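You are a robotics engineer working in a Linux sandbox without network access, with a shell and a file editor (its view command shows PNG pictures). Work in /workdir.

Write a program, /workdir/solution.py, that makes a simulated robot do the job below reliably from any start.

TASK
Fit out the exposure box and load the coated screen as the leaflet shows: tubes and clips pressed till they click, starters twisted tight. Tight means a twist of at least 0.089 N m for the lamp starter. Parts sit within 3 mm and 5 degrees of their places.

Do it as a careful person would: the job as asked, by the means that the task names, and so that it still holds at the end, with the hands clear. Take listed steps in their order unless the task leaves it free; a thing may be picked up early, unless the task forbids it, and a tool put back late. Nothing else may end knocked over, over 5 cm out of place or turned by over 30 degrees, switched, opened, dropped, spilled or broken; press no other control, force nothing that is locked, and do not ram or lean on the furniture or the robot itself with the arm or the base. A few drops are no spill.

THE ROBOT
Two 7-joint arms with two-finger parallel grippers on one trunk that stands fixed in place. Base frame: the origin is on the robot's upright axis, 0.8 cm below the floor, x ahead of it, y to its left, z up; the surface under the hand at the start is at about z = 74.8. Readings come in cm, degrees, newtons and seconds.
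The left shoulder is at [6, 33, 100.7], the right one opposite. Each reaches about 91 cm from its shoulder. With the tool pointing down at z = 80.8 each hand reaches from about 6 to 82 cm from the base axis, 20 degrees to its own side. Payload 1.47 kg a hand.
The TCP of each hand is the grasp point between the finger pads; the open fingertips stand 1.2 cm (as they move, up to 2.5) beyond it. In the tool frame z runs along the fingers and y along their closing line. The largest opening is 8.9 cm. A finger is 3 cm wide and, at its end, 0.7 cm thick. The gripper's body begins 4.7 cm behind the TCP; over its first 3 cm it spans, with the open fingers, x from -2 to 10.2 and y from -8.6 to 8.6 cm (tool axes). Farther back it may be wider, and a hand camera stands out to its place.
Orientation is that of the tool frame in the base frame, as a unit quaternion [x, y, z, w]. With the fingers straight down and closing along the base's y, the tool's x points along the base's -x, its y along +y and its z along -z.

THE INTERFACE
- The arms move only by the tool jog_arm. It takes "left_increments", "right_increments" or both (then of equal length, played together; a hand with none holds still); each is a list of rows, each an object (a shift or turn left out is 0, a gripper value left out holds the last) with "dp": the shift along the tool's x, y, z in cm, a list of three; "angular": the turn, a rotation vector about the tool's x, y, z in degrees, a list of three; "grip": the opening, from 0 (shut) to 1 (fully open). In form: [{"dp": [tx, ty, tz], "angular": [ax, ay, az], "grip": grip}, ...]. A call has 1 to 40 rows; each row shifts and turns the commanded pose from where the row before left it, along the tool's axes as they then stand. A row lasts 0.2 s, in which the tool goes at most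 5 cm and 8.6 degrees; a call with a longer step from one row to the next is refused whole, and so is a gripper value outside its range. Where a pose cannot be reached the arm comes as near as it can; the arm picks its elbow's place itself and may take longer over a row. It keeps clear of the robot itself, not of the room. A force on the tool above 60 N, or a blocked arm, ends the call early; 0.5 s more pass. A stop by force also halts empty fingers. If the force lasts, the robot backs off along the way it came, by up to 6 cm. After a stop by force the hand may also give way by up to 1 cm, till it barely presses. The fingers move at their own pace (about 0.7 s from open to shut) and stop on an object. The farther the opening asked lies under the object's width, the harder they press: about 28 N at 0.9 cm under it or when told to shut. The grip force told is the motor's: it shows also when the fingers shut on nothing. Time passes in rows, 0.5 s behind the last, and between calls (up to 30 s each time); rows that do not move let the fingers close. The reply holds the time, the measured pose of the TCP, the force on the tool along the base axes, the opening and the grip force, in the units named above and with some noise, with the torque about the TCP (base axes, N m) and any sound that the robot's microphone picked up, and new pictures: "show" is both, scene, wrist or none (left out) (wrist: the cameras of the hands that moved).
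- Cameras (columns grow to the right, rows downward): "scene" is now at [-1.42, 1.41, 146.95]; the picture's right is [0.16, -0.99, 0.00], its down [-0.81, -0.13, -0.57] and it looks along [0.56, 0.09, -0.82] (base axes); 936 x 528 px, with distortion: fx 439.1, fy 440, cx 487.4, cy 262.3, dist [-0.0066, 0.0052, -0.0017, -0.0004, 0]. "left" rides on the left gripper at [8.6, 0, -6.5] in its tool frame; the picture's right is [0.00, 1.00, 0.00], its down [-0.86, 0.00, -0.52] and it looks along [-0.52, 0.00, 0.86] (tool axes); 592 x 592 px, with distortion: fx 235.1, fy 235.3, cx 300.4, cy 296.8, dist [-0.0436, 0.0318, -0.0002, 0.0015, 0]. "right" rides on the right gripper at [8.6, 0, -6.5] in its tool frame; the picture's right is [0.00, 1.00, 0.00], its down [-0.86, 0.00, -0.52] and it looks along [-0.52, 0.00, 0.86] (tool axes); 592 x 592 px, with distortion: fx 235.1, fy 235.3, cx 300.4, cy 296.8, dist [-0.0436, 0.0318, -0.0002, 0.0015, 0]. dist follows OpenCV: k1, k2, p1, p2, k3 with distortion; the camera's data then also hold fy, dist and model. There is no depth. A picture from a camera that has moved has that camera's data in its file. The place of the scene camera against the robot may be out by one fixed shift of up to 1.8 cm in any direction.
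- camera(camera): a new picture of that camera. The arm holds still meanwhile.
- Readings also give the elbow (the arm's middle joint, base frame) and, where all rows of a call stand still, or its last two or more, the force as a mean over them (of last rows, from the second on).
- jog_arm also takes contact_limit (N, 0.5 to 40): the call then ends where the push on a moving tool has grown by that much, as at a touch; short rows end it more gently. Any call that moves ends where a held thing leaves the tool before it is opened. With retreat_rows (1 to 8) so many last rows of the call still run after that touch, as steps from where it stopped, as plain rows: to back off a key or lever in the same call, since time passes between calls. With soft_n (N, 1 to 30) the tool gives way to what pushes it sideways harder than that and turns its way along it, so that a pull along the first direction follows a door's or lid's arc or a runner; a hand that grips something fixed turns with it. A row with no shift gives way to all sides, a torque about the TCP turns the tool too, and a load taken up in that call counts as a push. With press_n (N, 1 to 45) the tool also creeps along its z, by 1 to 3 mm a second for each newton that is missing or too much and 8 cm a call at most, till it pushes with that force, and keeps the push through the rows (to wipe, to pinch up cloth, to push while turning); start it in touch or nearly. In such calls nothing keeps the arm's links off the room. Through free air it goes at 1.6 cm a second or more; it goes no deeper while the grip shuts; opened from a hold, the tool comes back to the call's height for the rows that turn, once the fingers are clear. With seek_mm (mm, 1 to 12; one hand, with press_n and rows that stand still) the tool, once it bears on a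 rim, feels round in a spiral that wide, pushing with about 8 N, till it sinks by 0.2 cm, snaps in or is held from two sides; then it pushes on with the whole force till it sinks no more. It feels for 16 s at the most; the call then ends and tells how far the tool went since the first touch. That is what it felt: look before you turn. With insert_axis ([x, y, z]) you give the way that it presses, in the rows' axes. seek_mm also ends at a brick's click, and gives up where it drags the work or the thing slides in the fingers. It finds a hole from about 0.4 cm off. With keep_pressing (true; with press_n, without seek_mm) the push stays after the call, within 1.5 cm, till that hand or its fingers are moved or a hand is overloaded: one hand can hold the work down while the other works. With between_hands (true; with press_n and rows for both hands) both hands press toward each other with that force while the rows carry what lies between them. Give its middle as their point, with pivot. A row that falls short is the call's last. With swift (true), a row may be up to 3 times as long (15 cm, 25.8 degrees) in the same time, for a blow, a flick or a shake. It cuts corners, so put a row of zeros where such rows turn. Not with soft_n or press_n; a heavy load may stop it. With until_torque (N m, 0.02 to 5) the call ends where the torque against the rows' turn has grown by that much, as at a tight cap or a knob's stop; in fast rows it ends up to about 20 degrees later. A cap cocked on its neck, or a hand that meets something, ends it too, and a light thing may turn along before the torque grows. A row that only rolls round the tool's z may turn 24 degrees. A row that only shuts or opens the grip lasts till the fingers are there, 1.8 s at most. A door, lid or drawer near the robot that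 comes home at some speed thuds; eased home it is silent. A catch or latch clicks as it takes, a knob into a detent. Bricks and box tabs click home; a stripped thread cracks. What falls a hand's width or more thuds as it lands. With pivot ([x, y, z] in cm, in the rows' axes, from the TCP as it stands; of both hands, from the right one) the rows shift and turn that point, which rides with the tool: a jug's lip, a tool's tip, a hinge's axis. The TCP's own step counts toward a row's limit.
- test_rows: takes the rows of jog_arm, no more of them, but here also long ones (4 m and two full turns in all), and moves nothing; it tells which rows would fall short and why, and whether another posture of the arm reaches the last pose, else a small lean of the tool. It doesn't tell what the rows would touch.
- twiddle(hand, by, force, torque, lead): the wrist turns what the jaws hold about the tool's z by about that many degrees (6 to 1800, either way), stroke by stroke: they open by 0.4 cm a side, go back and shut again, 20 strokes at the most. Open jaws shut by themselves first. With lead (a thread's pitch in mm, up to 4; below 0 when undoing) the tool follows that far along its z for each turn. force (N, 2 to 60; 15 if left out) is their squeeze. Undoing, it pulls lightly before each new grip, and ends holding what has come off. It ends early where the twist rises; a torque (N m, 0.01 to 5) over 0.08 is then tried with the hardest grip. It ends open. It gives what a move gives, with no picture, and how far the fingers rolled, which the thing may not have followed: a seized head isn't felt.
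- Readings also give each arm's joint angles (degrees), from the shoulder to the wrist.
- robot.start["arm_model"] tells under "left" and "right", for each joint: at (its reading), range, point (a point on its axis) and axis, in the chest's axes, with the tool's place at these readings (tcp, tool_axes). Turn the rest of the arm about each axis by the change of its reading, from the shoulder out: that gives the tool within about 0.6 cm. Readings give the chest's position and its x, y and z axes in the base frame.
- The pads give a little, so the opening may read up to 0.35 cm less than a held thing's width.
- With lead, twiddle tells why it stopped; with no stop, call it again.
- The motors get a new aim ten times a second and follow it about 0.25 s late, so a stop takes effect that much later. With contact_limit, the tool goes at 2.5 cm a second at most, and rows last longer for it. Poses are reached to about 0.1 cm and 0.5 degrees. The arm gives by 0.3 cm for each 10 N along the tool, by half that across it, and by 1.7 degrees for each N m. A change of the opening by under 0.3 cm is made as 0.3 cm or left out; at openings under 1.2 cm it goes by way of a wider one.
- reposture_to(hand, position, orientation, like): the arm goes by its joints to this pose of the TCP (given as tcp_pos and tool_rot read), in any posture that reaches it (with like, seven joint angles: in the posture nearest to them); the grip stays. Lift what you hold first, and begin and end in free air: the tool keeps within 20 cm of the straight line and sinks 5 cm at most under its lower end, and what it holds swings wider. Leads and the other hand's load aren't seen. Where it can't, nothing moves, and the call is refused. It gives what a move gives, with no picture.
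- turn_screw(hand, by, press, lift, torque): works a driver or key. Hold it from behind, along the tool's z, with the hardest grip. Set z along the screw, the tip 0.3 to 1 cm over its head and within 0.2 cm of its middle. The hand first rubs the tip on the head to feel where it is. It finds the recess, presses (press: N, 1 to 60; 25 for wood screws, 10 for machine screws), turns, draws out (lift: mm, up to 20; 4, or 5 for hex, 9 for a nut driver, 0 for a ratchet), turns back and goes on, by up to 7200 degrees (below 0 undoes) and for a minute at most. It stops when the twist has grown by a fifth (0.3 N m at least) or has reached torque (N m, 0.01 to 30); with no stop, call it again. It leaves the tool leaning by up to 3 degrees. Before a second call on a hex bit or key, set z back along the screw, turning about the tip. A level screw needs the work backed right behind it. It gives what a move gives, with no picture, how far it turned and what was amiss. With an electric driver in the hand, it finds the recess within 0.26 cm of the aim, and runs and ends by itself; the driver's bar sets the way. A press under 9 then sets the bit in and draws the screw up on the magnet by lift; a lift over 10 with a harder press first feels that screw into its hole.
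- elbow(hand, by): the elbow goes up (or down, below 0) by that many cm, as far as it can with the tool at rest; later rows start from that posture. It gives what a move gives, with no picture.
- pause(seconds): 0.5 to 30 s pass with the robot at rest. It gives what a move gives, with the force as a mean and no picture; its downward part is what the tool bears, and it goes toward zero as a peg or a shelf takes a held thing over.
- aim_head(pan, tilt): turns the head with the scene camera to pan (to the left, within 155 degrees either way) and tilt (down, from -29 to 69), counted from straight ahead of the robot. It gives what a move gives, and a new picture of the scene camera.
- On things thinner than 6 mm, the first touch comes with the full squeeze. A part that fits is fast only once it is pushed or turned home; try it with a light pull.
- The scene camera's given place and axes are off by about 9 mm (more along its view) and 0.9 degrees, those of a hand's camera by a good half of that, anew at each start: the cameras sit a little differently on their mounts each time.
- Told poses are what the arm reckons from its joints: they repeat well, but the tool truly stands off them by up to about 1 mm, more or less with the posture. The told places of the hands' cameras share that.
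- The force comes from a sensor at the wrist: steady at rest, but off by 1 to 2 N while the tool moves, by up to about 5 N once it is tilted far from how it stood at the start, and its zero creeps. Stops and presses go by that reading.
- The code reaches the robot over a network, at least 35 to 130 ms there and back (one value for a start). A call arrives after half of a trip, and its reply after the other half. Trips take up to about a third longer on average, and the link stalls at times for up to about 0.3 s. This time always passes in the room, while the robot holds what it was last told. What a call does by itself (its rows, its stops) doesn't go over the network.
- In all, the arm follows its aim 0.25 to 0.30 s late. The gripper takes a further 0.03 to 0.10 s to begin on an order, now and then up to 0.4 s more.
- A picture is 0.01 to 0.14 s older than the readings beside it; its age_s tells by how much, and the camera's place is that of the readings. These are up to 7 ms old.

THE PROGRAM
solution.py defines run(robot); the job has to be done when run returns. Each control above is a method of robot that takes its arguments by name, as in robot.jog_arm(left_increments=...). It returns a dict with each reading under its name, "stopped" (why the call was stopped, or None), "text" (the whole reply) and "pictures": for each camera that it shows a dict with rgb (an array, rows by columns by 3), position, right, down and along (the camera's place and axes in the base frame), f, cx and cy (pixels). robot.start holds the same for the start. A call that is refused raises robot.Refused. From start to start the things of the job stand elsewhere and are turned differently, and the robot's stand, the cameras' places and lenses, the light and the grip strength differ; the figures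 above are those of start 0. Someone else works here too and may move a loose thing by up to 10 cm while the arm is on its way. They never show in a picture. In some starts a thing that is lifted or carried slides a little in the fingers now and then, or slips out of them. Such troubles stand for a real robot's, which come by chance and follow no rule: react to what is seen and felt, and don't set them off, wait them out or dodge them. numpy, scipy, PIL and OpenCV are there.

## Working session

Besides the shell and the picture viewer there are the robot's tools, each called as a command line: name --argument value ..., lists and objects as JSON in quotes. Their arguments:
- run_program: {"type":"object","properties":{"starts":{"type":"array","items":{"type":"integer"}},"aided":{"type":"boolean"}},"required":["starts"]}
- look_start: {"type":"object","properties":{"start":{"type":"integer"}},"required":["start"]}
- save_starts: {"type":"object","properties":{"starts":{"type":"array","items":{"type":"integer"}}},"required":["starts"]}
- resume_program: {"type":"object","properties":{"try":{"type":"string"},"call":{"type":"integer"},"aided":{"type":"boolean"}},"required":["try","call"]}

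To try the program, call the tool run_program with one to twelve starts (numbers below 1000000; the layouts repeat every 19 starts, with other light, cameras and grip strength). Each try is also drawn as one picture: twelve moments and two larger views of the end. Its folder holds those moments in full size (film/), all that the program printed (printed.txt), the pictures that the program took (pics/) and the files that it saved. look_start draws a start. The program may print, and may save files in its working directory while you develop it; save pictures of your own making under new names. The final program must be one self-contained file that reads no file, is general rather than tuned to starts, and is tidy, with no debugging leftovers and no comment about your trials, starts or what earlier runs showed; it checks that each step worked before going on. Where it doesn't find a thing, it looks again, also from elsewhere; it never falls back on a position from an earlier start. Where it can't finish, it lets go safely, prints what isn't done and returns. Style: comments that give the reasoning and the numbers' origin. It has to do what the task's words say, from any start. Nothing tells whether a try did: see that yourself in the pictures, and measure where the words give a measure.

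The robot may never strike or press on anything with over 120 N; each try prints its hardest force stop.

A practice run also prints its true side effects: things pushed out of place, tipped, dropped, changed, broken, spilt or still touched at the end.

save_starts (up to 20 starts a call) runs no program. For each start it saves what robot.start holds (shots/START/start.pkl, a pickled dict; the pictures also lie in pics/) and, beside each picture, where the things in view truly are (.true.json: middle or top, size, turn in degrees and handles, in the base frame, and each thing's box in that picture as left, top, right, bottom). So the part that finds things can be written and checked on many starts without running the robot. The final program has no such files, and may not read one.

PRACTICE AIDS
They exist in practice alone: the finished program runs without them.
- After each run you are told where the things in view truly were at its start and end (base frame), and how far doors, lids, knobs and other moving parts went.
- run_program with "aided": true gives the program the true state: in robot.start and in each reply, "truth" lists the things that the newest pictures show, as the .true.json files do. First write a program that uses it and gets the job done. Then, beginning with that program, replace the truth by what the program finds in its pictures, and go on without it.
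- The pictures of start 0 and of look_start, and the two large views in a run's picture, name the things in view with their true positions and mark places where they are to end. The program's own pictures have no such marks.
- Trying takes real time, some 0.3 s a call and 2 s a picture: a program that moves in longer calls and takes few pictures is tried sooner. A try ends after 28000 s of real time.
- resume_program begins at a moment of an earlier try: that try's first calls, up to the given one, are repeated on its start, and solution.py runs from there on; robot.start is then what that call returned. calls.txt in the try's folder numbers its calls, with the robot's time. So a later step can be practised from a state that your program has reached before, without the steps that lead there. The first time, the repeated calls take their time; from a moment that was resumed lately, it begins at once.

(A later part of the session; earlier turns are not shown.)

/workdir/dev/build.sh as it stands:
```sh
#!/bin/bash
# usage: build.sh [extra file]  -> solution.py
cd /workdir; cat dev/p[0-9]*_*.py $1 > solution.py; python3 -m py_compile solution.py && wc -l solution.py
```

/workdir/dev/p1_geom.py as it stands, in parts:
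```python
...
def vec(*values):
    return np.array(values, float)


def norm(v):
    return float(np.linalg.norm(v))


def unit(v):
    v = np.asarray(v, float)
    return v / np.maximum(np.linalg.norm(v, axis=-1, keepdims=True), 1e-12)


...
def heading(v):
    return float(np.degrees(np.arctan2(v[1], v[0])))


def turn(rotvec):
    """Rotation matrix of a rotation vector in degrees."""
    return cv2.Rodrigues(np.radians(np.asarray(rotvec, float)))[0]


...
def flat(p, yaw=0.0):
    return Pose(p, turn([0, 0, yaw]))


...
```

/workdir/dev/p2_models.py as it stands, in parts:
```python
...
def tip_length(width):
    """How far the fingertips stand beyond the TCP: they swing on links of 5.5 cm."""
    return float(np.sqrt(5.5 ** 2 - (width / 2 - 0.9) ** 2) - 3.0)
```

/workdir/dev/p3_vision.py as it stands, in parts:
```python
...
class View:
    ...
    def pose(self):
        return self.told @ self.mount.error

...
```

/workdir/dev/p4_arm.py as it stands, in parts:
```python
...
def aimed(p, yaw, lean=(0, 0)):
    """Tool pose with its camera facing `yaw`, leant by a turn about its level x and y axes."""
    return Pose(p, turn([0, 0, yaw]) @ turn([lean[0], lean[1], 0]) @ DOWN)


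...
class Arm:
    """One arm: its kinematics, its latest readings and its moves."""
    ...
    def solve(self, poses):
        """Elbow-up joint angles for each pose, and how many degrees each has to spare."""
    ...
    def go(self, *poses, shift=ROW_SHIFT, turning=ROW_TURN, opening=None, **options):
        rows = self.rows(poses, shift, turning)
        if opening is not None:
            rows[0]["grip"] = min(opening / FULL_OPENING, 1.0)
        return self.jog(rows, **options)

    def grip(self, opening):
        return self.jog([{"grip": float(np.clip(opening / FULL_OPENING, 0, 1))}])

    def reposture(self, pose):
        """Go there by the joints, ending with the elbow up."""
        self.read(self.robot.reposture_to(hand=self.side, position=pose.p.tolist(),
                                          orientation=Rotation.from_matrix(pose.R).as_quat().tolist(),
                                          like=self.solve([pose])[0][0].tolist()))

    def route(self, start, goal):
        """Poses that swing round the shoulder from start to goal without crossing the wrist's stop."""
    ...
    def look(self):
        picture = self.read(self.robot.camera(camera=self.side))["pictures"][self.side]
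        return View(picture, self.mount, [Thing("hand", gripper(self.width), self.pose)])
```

View /workdir/tmp/a.png

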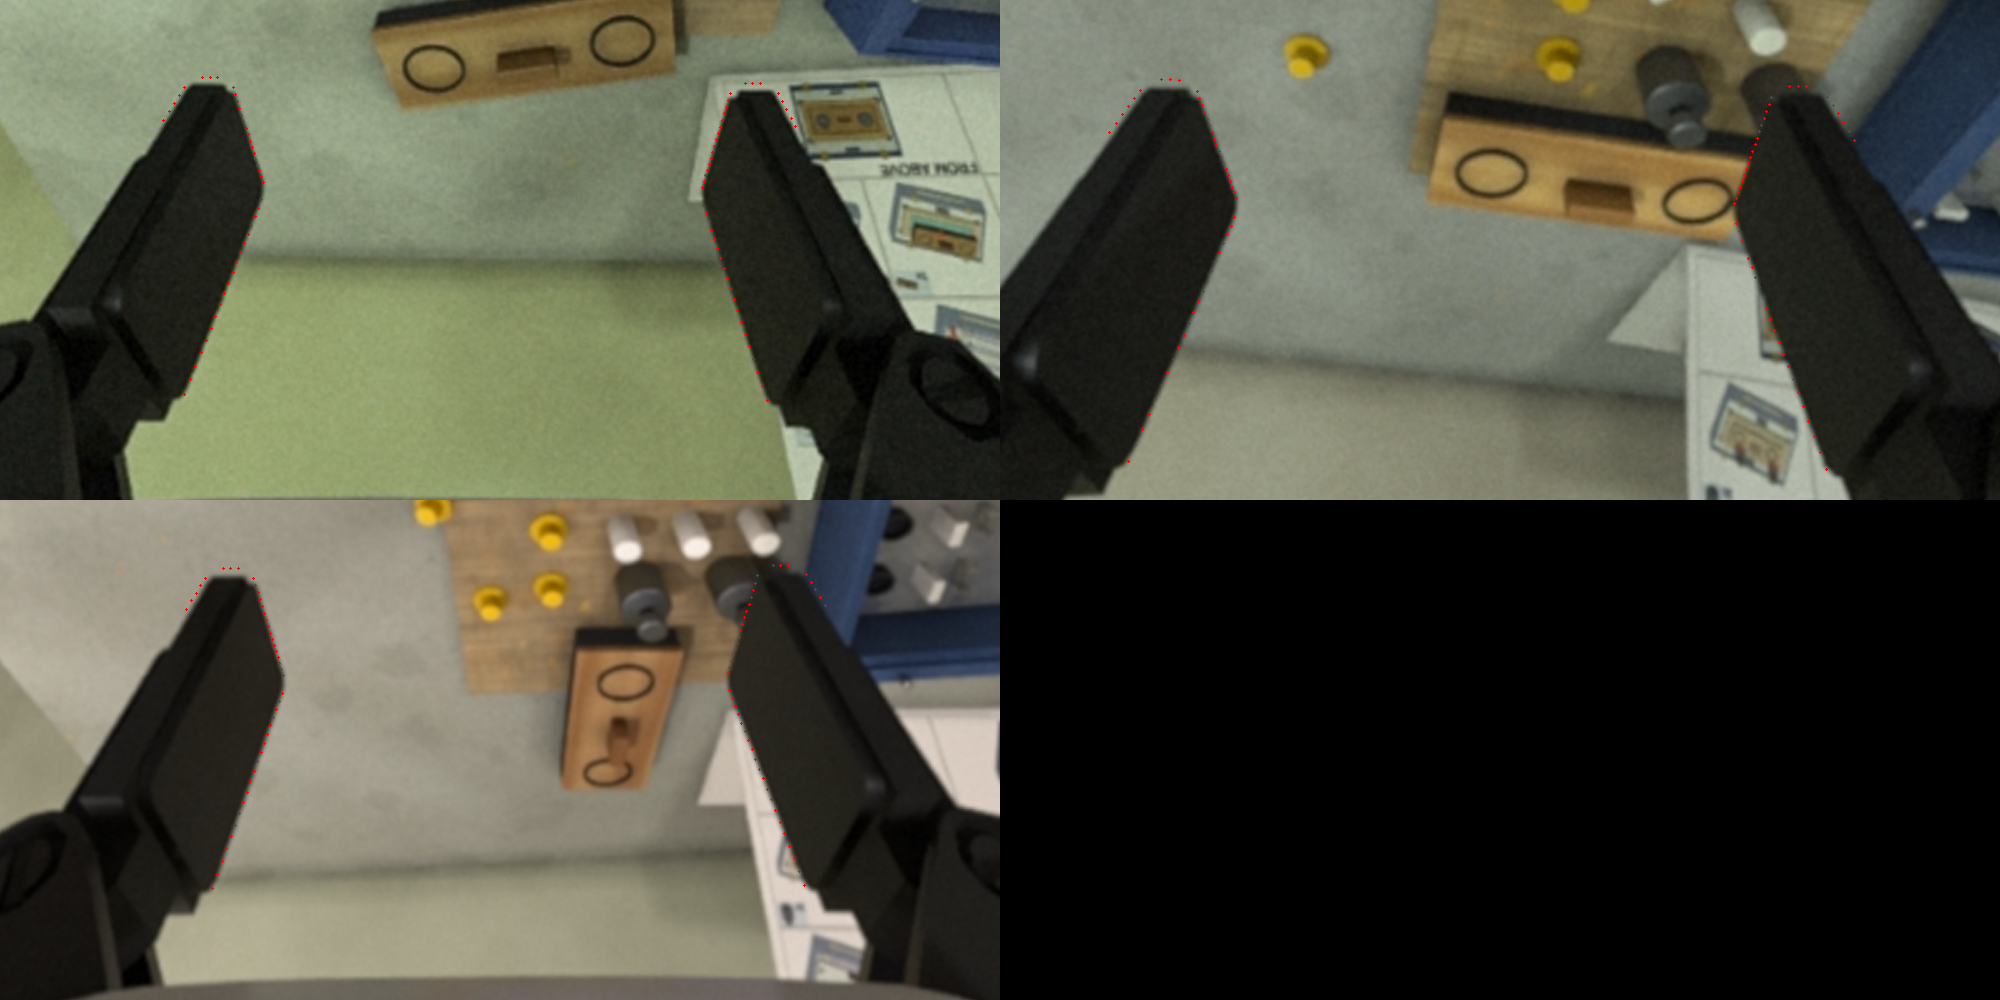

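```bash
cd /workdir; cat > dev/x_cal.py <<'EOF'

np.set_printoptions(linewidth=200,precision=2,suppress=True)
def run(robot):
    L,R=Arm(robot,'left'),Arm(robot,'right')
    T={t['name']:t for t in robot.start['truth']} if isinstance(robot.start['truth'],list) else None
    def mv(a,pose,**k):
        q,sp=a.solve([pose])
        if sp[0]<0: print('skip',pose.p,q,sp); return False
        r=a.go(*a.route(a.pose,pose),**k); return True
    R.reposture(aimed([8,-68,108],90)); L.reposture(aimed([8,68,108],-90))
    b=T['exposure box']; z0=b['foot_top_z'][0]; B=flat([*b['centre'][:2],z0],b['yaw'])
    print('box',b['centre'],b['yaw'],z0)
    for a in (L,R):
        home=a.pose
        out=(B.p-a.shoulder)*[1,1,0]; az=heading(out); c=a.shoulder*[1,1,0]+unit(out)*min(norm(out),62)+[0,0,z0]
        for (dx,dy,z),b,lean in (((-8,0,24),40,(0,0)),((-4,-8,22),90,(0,0)),((-4,8,22),90,(0,25)),((0,0,22),180,(0,25)),((-4,8,22),270,(0,0)),((-4,-8,22),270,(0,25)),((-4,0,20),270,(25,0)),((-10,0,20),320,(0,-20))):
            if mv(a,aimed(c+turn([0,0,az])@[dx,dy,z],az+b,lean)): a.look()
        if a is R:
            p=vec(45,-55,z0+8)
            mv(a,aimed(p+[0,0,15],90)); mv(a,aimed(p,90))
            for w in (8.9,2.0):
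                a.grip(w); a.go(aimed(p-[0,0,4.7],90)); f0=a.force[2]
                r=a.go(aimed(p-[0,0,7.5],90),shift=0.1,contact_limit=2)
                print('touch',a.width,a.pose.p,a.force,f0,'tip z',a.pose.p[2]-tip_length(a.width),r['stopped'])
                a.go(aimed(p,90))
        else:
            p=B([0,0,15]); mv(a,aimed(p+[0,0,10],az+180)); mv(a,aimed(p,az+180)); a.grip(2.0); a.look()
            a.go(aimed(B([0,0,5]),az+180)); f0=a.force[2]
            r=a.go(aimed(B([0,0,3]),az+180),shift=0.1,contact_limit=2)
            print('touch floor',a.width,a.pose.p,a.force,f0,'tip z',a.pose.p[2]-tip_length(a.width),r['stopped'])
            a.go(aimed(B([0,0,25]),az+180))
            mv(a,home)
    print(R.text)
EOF
dev/build.sh dev/x_cal.py
```

```text
602 solution.py
```

run_program --starts '[0,2,7]' --aided true

```text
start 0: the program crashed; ended at 15 s after 4 calls; force stops 0; side effects: none; picture: runs/005_start0/film.png
truly, at the start (base frame, cm): exposure box middle [46.5, 22.0, 78.7], turned -6.0 degrees; acrylic pane middle [35.3, 63.0, 77.0], turned -90.0 degrees; coated screen middle [67.6, 64.8, 76.5], turned 40.0 degrees; pressure pad middle [65.3, -19.4, 78.2], turned 102.0 degrees; steel weight middle [50.3, -0.9, 78.6], turned 90.0 degrees; steel weight middle [50.3, -8.9, 78.6], turned 90.0 degrees; lamp tube middle [28.7, -11.3, 76.7], turned -90.0 degrees; lamp tube middle [33.4, -11.3, 76.7], turned -90.0 degrees; lamp tube middle [38.1, -11.3, 76.7], turned -90.0 degrees; lamp starter middle [55.2, -17.6, 76.5], turned 155.0 degrees; lamp starter middle [44.1, -5.3, 77.2], turned 90.0 degrees; lamp starter middle [45.1, -9.1, 76.5], turned -77.0 degrees; pane clip middle [42.7, -15.7, 76.4], turned 90.0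 degrees; pane clip middle [44.0, -22.9, 76.4], turned 90.0 degrees; pane clip middle [50.6, -16.6, 76.4], turned 90.0 degrees; pane clip middle [54.7, -31.6, 75.8], turned -8.0 degrees
truly, at the end (base frame, cm): exposure box middle [46.5, 22.0, 78.7], turned -6.0 degrees; acrylic pane middle [35.3, 63.0, 77.0], turned -90.0 degrees; coated screen middle [67.6, 64.8, 76.5], turned 40.0 degrees; pressure pad middle [65.3, -19.4, 78.2], turned 102.0 degrees; steel weight middle [50.3, -0.9, 78.6], turned 90.0 degrees; steel weight middle [50.3, -8.9, 78.6], turned 90.0 degrees; lamp tube middle [28.7, -11.3, 76.7], turned -90.0 degrees; lamp tube middle [33.4, -11.3, 76.7], turned -90.0 degrees; lamp tube middle [38.1, -11.3, 76.7], turned -90.0 degrees; lamp starter middle [55.2, -17.6, 76.5], turned 155.0 degrees; lamp starter middle [44.1, -5.3, 77.2], turned 90.0 degrees; lamp starter middle [45.1, -9.1, 76.5], turned -77.0 degrees; pane clip middle [42.7, -15.7, 76.4], turned 90.0 degrees; pane clip middle [44.0, -22.9, 76.4], turned 90.0 degrees; pane clip middle [50.6, -16.6, 76.4], turned 90.0 degrees; pane clip middle [54.7, -31.6, 75.8], turned -8.0 degrees
box [46.5, 22.0, 78.7] -6.0 74.8
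Traceback (most recent call last):
  File "solution.py", line 586, in run
    if mv(a,aimed(c+turn([0,0,az])@[dx,dy,z],az+b,lean)): a.look()
                                                          ~~~~~~^^
  File "solution.py", line 568, in look
    picture = self.read(self.robot.camera(camera=self.side))["pictures"][self.side]
              ~~~~~~~~~^^^^^^^^^^^^^^^^^^^^^^^^^^^^^^^^^^^^^
  File "solution.py", line 470, in read
    self.pose = Pose(reply[side + "_tcp_pos"], Rotation.from_quat(reply[side + "_tool_rot"]).as_matrix())
                     ~~~~~^^^^^^^^^^^^^^^^^^^
KeyError: 'left_tcp_pos'

start 2: the program crashed; ended at 15 s after 4 calls; force stops 0; side effects: none; picture: runs/005_start2/film.png
truly, at the start (base frame, cm): exposure box middle [63.0, 26.4, 78.7], turned 170.0 degrees; acrylic pane middle [64.7, 69.6, 77.0], turned -104.0 degrees; coated screen middle [87.1, 64.1, 76.5], turned -104.0 degrees; pressure pad middle [73.3, -9.6, 78.2], turned -101.0 degrees; steel weight middle [65.6, 2.7, 78.6], turned 79.0 degrees; steel weight middle [64.0, -5.2, 78.6], turned 79.0 degrees; lamp tube middle [42.3, -3.4, 76.7], turned -101.0 degrees; lamp tube middle [46.9, -4.3, 76.7], turned -101.0 degrees; lamp tube middle [51.5, -5.2, 76.7], turned -101.0 degrees; lamp starter middle [49.5, 8.8, 76.5], turned -4.0 degrees; lamp starter middle [58.6, -0.4, 77.2], turned 79.0 degrees; lamp starter middle [55.6, -6.1, 76.5], turned 31.0 degrees; pane clip middle [56.9, -12.2, 76.4], turned -115.0 degrees; pane clip middle [43.9, -18.5, 76.2], turned -161.0 degrees; pane clip middle [62.8, -12.8, 76.4], turned 79.0 degrees; pane clip middle [63.3, -30.6, 75.8], turned -53.0 degrees
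truly, at the end (base frame, cm): exposure box middle [63.0, 26.4, 78.7], turned 170.0 degrees; acrylic pane middle [64.7, 69.6, 77.0], turned -104.0 degrees; coated screen middle [87.1, 64.1, 76.5], turned -104.0 degrees; pressure pad middle [73.3, -9.6, 78.2], turned -101.0 degrees; steel weight middle [65.6, 2.7, 78.6], turned 79.0 degrees; steel weight middle [64.0, -5.2, 78.6], turned 79.0 degrees; lamp tube middle [42.3, -3.4, 76.7], turned -101.0 degrees; lamp tube middle [46.9, -4.3, 76.7], turned -101.0 degrees; lamp tube middle [51.5, -5.2, 76.7], turned -101.0 degrees; lamp starter middle [49.5, 8.8, 76.5], turned -4.0 degrees; lamp starter middle [58.6, -0.4, 77.2], turned 79.0 degrees; lamp starter middle [55.6, -6.1, 76.5], turned 31.0 degrees; pane clip middle [56.9, -12.2, 76.4], turned -115.0 degrees; pane clip middle [43.9, -18.5, 76.2], turned -161.0 degrees; pane clip middle [62.8, -12.8, 76.4], turned 79.0 degrees; pane clip middle [63.3, -30.6, 75.8], turned -53.0 degrees
box [63.0, 26.4, 78.7] 170.0 74.8
Traceback (most recent call last):
  File "solution.py", line 586, in run
    if mv(a,aimed(c+turn([0,0,az])@[dx,dy,z],az+b,lean)): a.look()
                                                          ~~~~~~^^
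  File "solution.py", line 568, in look
    picture = self.read(self.robot.camera(camera=self.side))["pictures"][self.side]
              ~~~~~~~~~^^^^^^^^^^^^^^^^^^^^^^^^^^^^^^^^^^^^^
  File "solution.py", line 470, in read
    self.pose = Pose(reply[side + "_tcp_pos"], Rotation.from_quat(reply[side + "_tool_rot"]).as_matrix())
                     ~~~~~^^^^^^^^^^^^^^^^^^^
KeyError: 'left_tcp_pos'

start 7: the program crashed; ended at 15 s after 4 calls; force stops 0; side effects: none; picture: runs/005_start7/film.png
truly, at the start (base frame, cm): exposure box middle [56.5, 11.4, 77.5], turned -90.0 degrees; acrylic pane middle [47.2, 51.2, 75.8], turned -87.0 degrees; coated screen middle [70.1, 52.5, 75.3], turned -87.0 degrees; pressure pad middle [71.7, -22.2, 77.0], turned -90.0 degrees; steel weight middle [61.7, -11.6, 77.4], turned 90.0 degrees; steel weight middle [62.4, -22.0, 77.4], turned 140.0 degrees; lamp tube middle [40.1, -22.1, 75.5], turned -90.0 degrees; lamp tube middle [44.8, -22.1, 75.5], turned -90.0 degrees; lamp tube middle [49.5, -22.1, 75.5], turned -90.0 degrees; lamp starter middle [36.3, -26.6, 75.3], turned 90.0 degrees; lamp starter middle [55.5, -16.0, 76.0], turned 90.0 degrees; lamp starter middle [55.5, -21.4, 76.0], turned 90.0 degrees; pane clip middle [55.9, -11.1, 75.2], turned -62.0 degrees; pane clip middle [52.6, -37.0, 74.9], turned -71.0 degrees; pane clip middle [63.7, -31.5, 75.2], turned 9.0 degrees; pane clip middle [72.4, -43.1, 74.6], turned -145.0 degrees
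truly, at the end (base frame, cm): exposure box middle [56.5, 11.4, 77.5], turned -90.0 degrees; acrylic pane middle [47.2, 51.2, 75.8], turned -87.0 degrees; coated screen middle [70.1, 52.5, 75.3], turned -87.0 degrees; pressure pad middle [71.7, -22.2, 77.0], turned -90.0 degrees; steel weight middle [61.7, -11.6, 77.4], turned 90.0 degrees; steel weight middle [62.4, -22.0, 77.4], turned 140.0 degrees; lamp tube middle [40.1, -22.1, 75.5], turned -90.0 degrees; lamp tube middle [44.8, -22.1, 75.5], turned -90.0 degrees; lamp tube middle [49.5, -22.1, 75.5], turned -90.0 degrees; lamp starter middle [36.3, -26.6, 75.3], turned 90.0 degrees; lamp starter middle [55.5, -16.0, 76.0], turned 90.0 degrees; lamp starter middle [55.5, -21.4, 76.0], turned 90.0 degrees; pane clip middle [55.9, -11.1, 75.2], turned -62.0 degrees; pane clip middle [52.6, -37.0, 74.9], turned -71.0 degrees; pane clip middle [63.7, -31.5, 75.2], turned 9.0 degrees; pane clip middle [72.4, -43.1, 74.6], turned -145.0 degrees
box [56.5, 11.4, 77.5] -90.0 73.6
Traceback (most recent call last):
  File "solution.py", line 586, in run
    if mv(a,aimed(c+turn([0,0,az])@[dx,dy,z],az+b,lean)): a.look()
                                                          ~~~~~~^^
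  File "solution.py", line 568, in look
    picture = self.read(self.robot.camera(camera=self.side))["pictures"][self.side]
              ~~~~~~~~~^^^^^^^^^^^^^^^^^^^^^^^^^^^^^^^^^^^^^
  File "solution.py", line 470, in read
    self.pose = Pose(reply[side + "_tcp_pos"], Rotation.from_quat(reply[side + "_tool_rot"]).as_matrix())
                     ~~~~~^^^^^^^^^^^^^^^^^^^
KeyError: 'left_tcp_pos'
```

```bash
cd /workdir && ls dev runs && cat dev/build.sh && cat dev/p1_geom.py dev/p2_models.py
```

```text
dev:
base.py
build.sh
lib.py
p1_geom.py
p2_models.py
p3_vision.py
p4_arm.py
tools.py
x_cal.py
x_survey.py

runs:
002_start0
003_start0
004_start0
005_start0
005_start2
005_start7
#!/bin/bash
# usage: build.sh [extra file]  -> solution.py
cd /workdir; cat dev/p[0-9]*_*.py $1 > solution.py; python3 -m py_compile solution.py && wc -l solution.py
import itertools

import cv2
import numpy as np
from scipy.spatial.transform import Rotation

UP = np.array([0.0, 0.0, 1.0])


# ---------------------------------------------------------------- geometry

def vec(*values):
    return np.array(values, float)


def norm(v):
    return float(np.linalg.norm(v))


def unit(v):
    v = np.asarray(v, float)
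    return v / np.maximum(np.linalg.norm(v, axis=-1, keepdims=True), 1e-12)


def wrap(degrees, period=360.0):
    return (degrees + period / 2) % period - period / 2


def heading(v):
    return float(np.degrees(np.arctan2(v[1], v[0])))


def turn(rotvec):
    """Rotation matrix of a rotation vector in degrees."""
    return cv2.Rodrigues(np.radians(np.asarray(rotvec, float)))[0]


def turn_of(R):
    return Rotation.from_matrix(R).as_rotvec(degrees=True)


def angle_between(a, b):
    return float(np.degrees(np.arccos(np.clip(np.dot(unit(a), unit(b)), -1, 1))))


def swing(a, b):
    """The least rotation that takes direction a to direction b."""
    return turn(unit(np.cross(a, b)) * angle_between(a, b))


class Pose:
    """A rigid frame; pose @ pose chains frames, pose(points) maps points out of it."""

    def __init__(self, p=(0, 0, 0), R=None):
        self.p = np.array(p, float)
        self.R = np.eye(3) if R is None else np.array(R, float)

    def __matmul__(self, other):
        return Pose(self(other.p), self.R @ other.R)

    def __call__(self, points):
        return np.asarray(points, float) @ self.R.T + self.p

    def inv(self):
        return Pose(-self.R.T @ self.p, self.R.T)

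    def local(self, points):
        return (np.asarray(points, float) - self.p) @ self.R

    def moved(self, shift):
        return Pose(self.p + shift, self.R)

    def nudged(self, step):
        """Shifted by step[:3] and turned about its own origin by step[3:], in outer axes."""
        return Pose(self.p + step[:3], turn(step[3:]) @ self.R)

    def step_to(self, other):
        return np.r_[other.p - self.p, turn_of(other.R @ self.R.T)]

    @property
    def yaw(self):
        return heading(self.R[:, 0])

    @property
    def axis(self):
        return self.R[:, 2]


def flat(p, yaw=0.0):
    return Pose(p, turn([0, 0, yaw]))


class Block:
    """A cuboid along the axes of its thing."""

    def __init__(self, paint, x, y, z):
        span = np.sort(np.array([x, y, z], float), axis=1)
        self.paint, self.middle, self.half = paint, span.mean(1), (span[:, 1] - span[:, 0]) / 2

    def hit(self, origin, rays):
        inverse = 1 / np.where(np.abs(rays) < 1e-9, 1e-9, rays)
        mid, reach = (self.middle - origin) * inverse, self.half * np.abs(inverse)
        near, far = (mid - reach).max(1), (mid + reach).min(1)
        return np.where((near < far) & (near > 0), near, np.inf)

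    def distance(self, points):
        q = np.abs(points - self.middle) - self.half
        return np.linalg.norm(np.maximum(q, 0), axis=-1) + np.minimum(q.max(-1), 0)

    def edges(self, eye, spacing):
        """Points and directions along the edges that have a face toward the eye."""
        points, tangents, side = [np.zeros((0, 3))], [np.zeros((0, 3))], eye - self.middle
        for a, b, c in ((0, 1, 2), (1, 2, 0), (2, 0, 1)):
            length = self.half[a] - 0.15  # corners are rounded, so stay off them
            if length < 0.1:
                continue
            n = min(int(2 * length / spacing) + 1, 40)
            for sb, sc in itertools.product((-1, 1), repeat=2):
                if sb * side[b] > self.half[b] or sc * side[c] > self.half[c]:
                    p = np.empty((n, 3))
                    p[:, a] = (2 * np.arange(n) + 1 - n) / n * length
                    p[:, b], p[:, c] = sb * self.half[b], sc * self.half[c]
                    points.append(p + self.middle)
                    tangents.append(np.tile(np.eye(3)[a], (n, 1)))
        return np.vstack(points), np.vstack(tangents)


class Drum:
    """A cylinder along the z of its thing; with a bore, a ring."""

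    def __init__(self, paint, radius, z, at=(0, 0), bore=0.0):
        self.paint, self.radius, self.bore = paint, radius, bore
        self.middle, self.half = vec(*at, (z[0] + z[1]) / 2), vec(radius, radius, abs(z[1] - z[0]) / 2)

    def hit(self, origin, rays):
        o = origin - self.middle
        a = np.maximum((rays[:, :2] ** 2).sum(1), 1e-12)
        mid = -(rays[:, :2] @ o[:2]) / a
        miss = o[:2] @ o[:2] - a * mid ** 2
        inverse = 1 / np.where(np.abs(rays[:, 2]) < 1e-9, 1e-9, rays[:, 2])
        chord = np.sqrt(np.maximum(self.radius ** 2 - miss, 0) / a)
        near = np.maximum(mid - chord, -o[2] * inverse - self.half[2] * np.abs(inverse))
        far = np.minimum(mid + chord, -o[2] * inverse + self.half[2] * np.abs(inverse))
        if self.bore:
            chord = np.sqrt(np.maximum(self.bore ** 2 - miss, 0) / a)
            near = np.where(np.abs(near - mid) < chord, mid + chord, near)
        return np.where((near < far) & (near > 0), near, np.inf)

    def distance(self, points):
        p = points - self.middle
        radial = np.hypot(p[..., 0], p[..., 1])
        side = np.maximum(radial - self.radius, self.bore - radial) if self.bore else radial - self.radius
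        cap = np.abs(p[..., 2]) - self.half[2]
        return np.hypot(np.maximum(side, 0), np.maximum(cap, 0)) + np.minimum(np.maximum(side, cap), 0)

    def edges(self, eye, spacing):
        """Points and directions along the rims and the two lines where the side turns away."""
        n = int(np.clip(2 * np.pi * self.radius / spacing, 16, 48))
        angles = np.arange(n) * 2 * np.pi / n
        radial = np.c_[np.cos(angles), np.sin(angles), np.zeros(n)]
        points, tangents = [], []
        for radius, end in itertools.product({self.radius, self.bore} - {0.0}, (-1, 1)):
            points.append(radial * radius + end * self.half[2] * UP)
            tangents.append(np.cross(UP, radial))
        side = (eye - self.middle)[:2]
        if norm(side) > self.radius:
            n = min(int(2 * self.half[2] / spacing) + 1, 40)
            heights = (2 * np.arange(n) + 1 - n) / n * self.half[2]
            for sign in (-1, 1):
                a = np.arctan2(side[1], side[0]) + sign * np.arccos(self.radius / norm(side))
                points.append(self.radius * vec(np.cos(a), np.sin(a), 0) + heights[:, None] * UP)
                tangents.append(np.tile(UP, (n, 1)))
        return np.vstack(points) + self.middle, np.vstack(tangents)


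class Thing:
    """Solids that move together."""

    def __init__(self, kind, solids, pose):
        self.kind, self.solids, self.pose = kind, solids, pose
        low = np.min([s.middle - s.half for s in solids], 0)
        high = np.max([s.middle + s.half for s in solids], 0)
        self.hull = Block(None, *zip(low, high))

    def at(self, pose):
        return Thing(self.kind, self.solids, pose)

    def distance(self, points, beyond=3.0):
        """Signed distance of points; farther than `beyond`, that to the bounding block."""
        local = self.pose.local(points)
        result = self.hull.distance(local)
        near = result < beyond
        if near.any():
            result[near] = np.min([s.distance(local[near]) for s in self.solids], 0)
        return result


def cast(things, origin, rays):
    """For each ray: the distance to the first solid, its paint and the index of its thing."""
    depth, paint, owner = np.full(len(rays), np.inf), np.zeros(len(rays), int), np.full(len(rays), -1)
    for k, thing in enumerate(things):
        o, d = thing.pose.local(origin), rays @ thing.pose.R
        inside = thing.hull.distance(o) <= 0
        some = np.arange(len(rays)) if inside else np.flatnonzero(thing.hull.hit(o, d) < depth)
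        if len(some):
            for solid in thing.solids:
                if solid.paint != CLEAR:
                    t = solid.hit(o, d[some])
                    first = t < depth[some]
                    depth[some[first]], paint[some[first]], owner[some[first]] = t[first], solid.paint, k
    return depth, paint, owner


# ---------------------------------------------------------------- the parts

# Paints, the more telling ones last. HIDES only covers things; CLEAR is seen through.
CLEAR, HIDES, UNKNOWN, PLAIN, WOOD, WHITE, STEEL, BLACK, LILAC, BLUE, GREEN, YELLOW = range(-2, 10)
MOUNT_SIGMA = vec(0.4, 0.4, 0.4, 0.6, 0.6, 0.6)


def both(half):
    return -half, half


def gripper(width):
    """The gripper's parts in the tool frame. The pads show sharply in the hand's own camera."""
    tip = tip_length(width)
    solids = [Block(HIDES, both(2.2), both(5.2), (-16, -5.0))]
    for side in (-1, 1):
        for paint, half, y, z in ((BLACK, 1.55, (0, 0.7), (-3.8, 0)), (HIDES, 1.3, (0.7, 1.3), (-3.9, -0.8)),
                                  (HIDES, 1.55, (0.2, 1.6), (-5.0, -3.7)), (HIDES, 1.6, (0.2, 2.1), (-7.5, -3.9)),
                                  (HIDES, 0.8, (1.0, 4.15), (-9.5, -4.4))):
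            solids.append(Block(paint, both(half), side * (width / 2 + vec(*y)), tip + vec(*z)))
    return solids


def tip_length(width):
    """How far the fingertips stand beyond the TCP: they swing on links of 5.5 cm."""
    return float(np.sqrt(5.5 ** 2 - (width / 2 - 0.9) ** 2) - 3.0)
```

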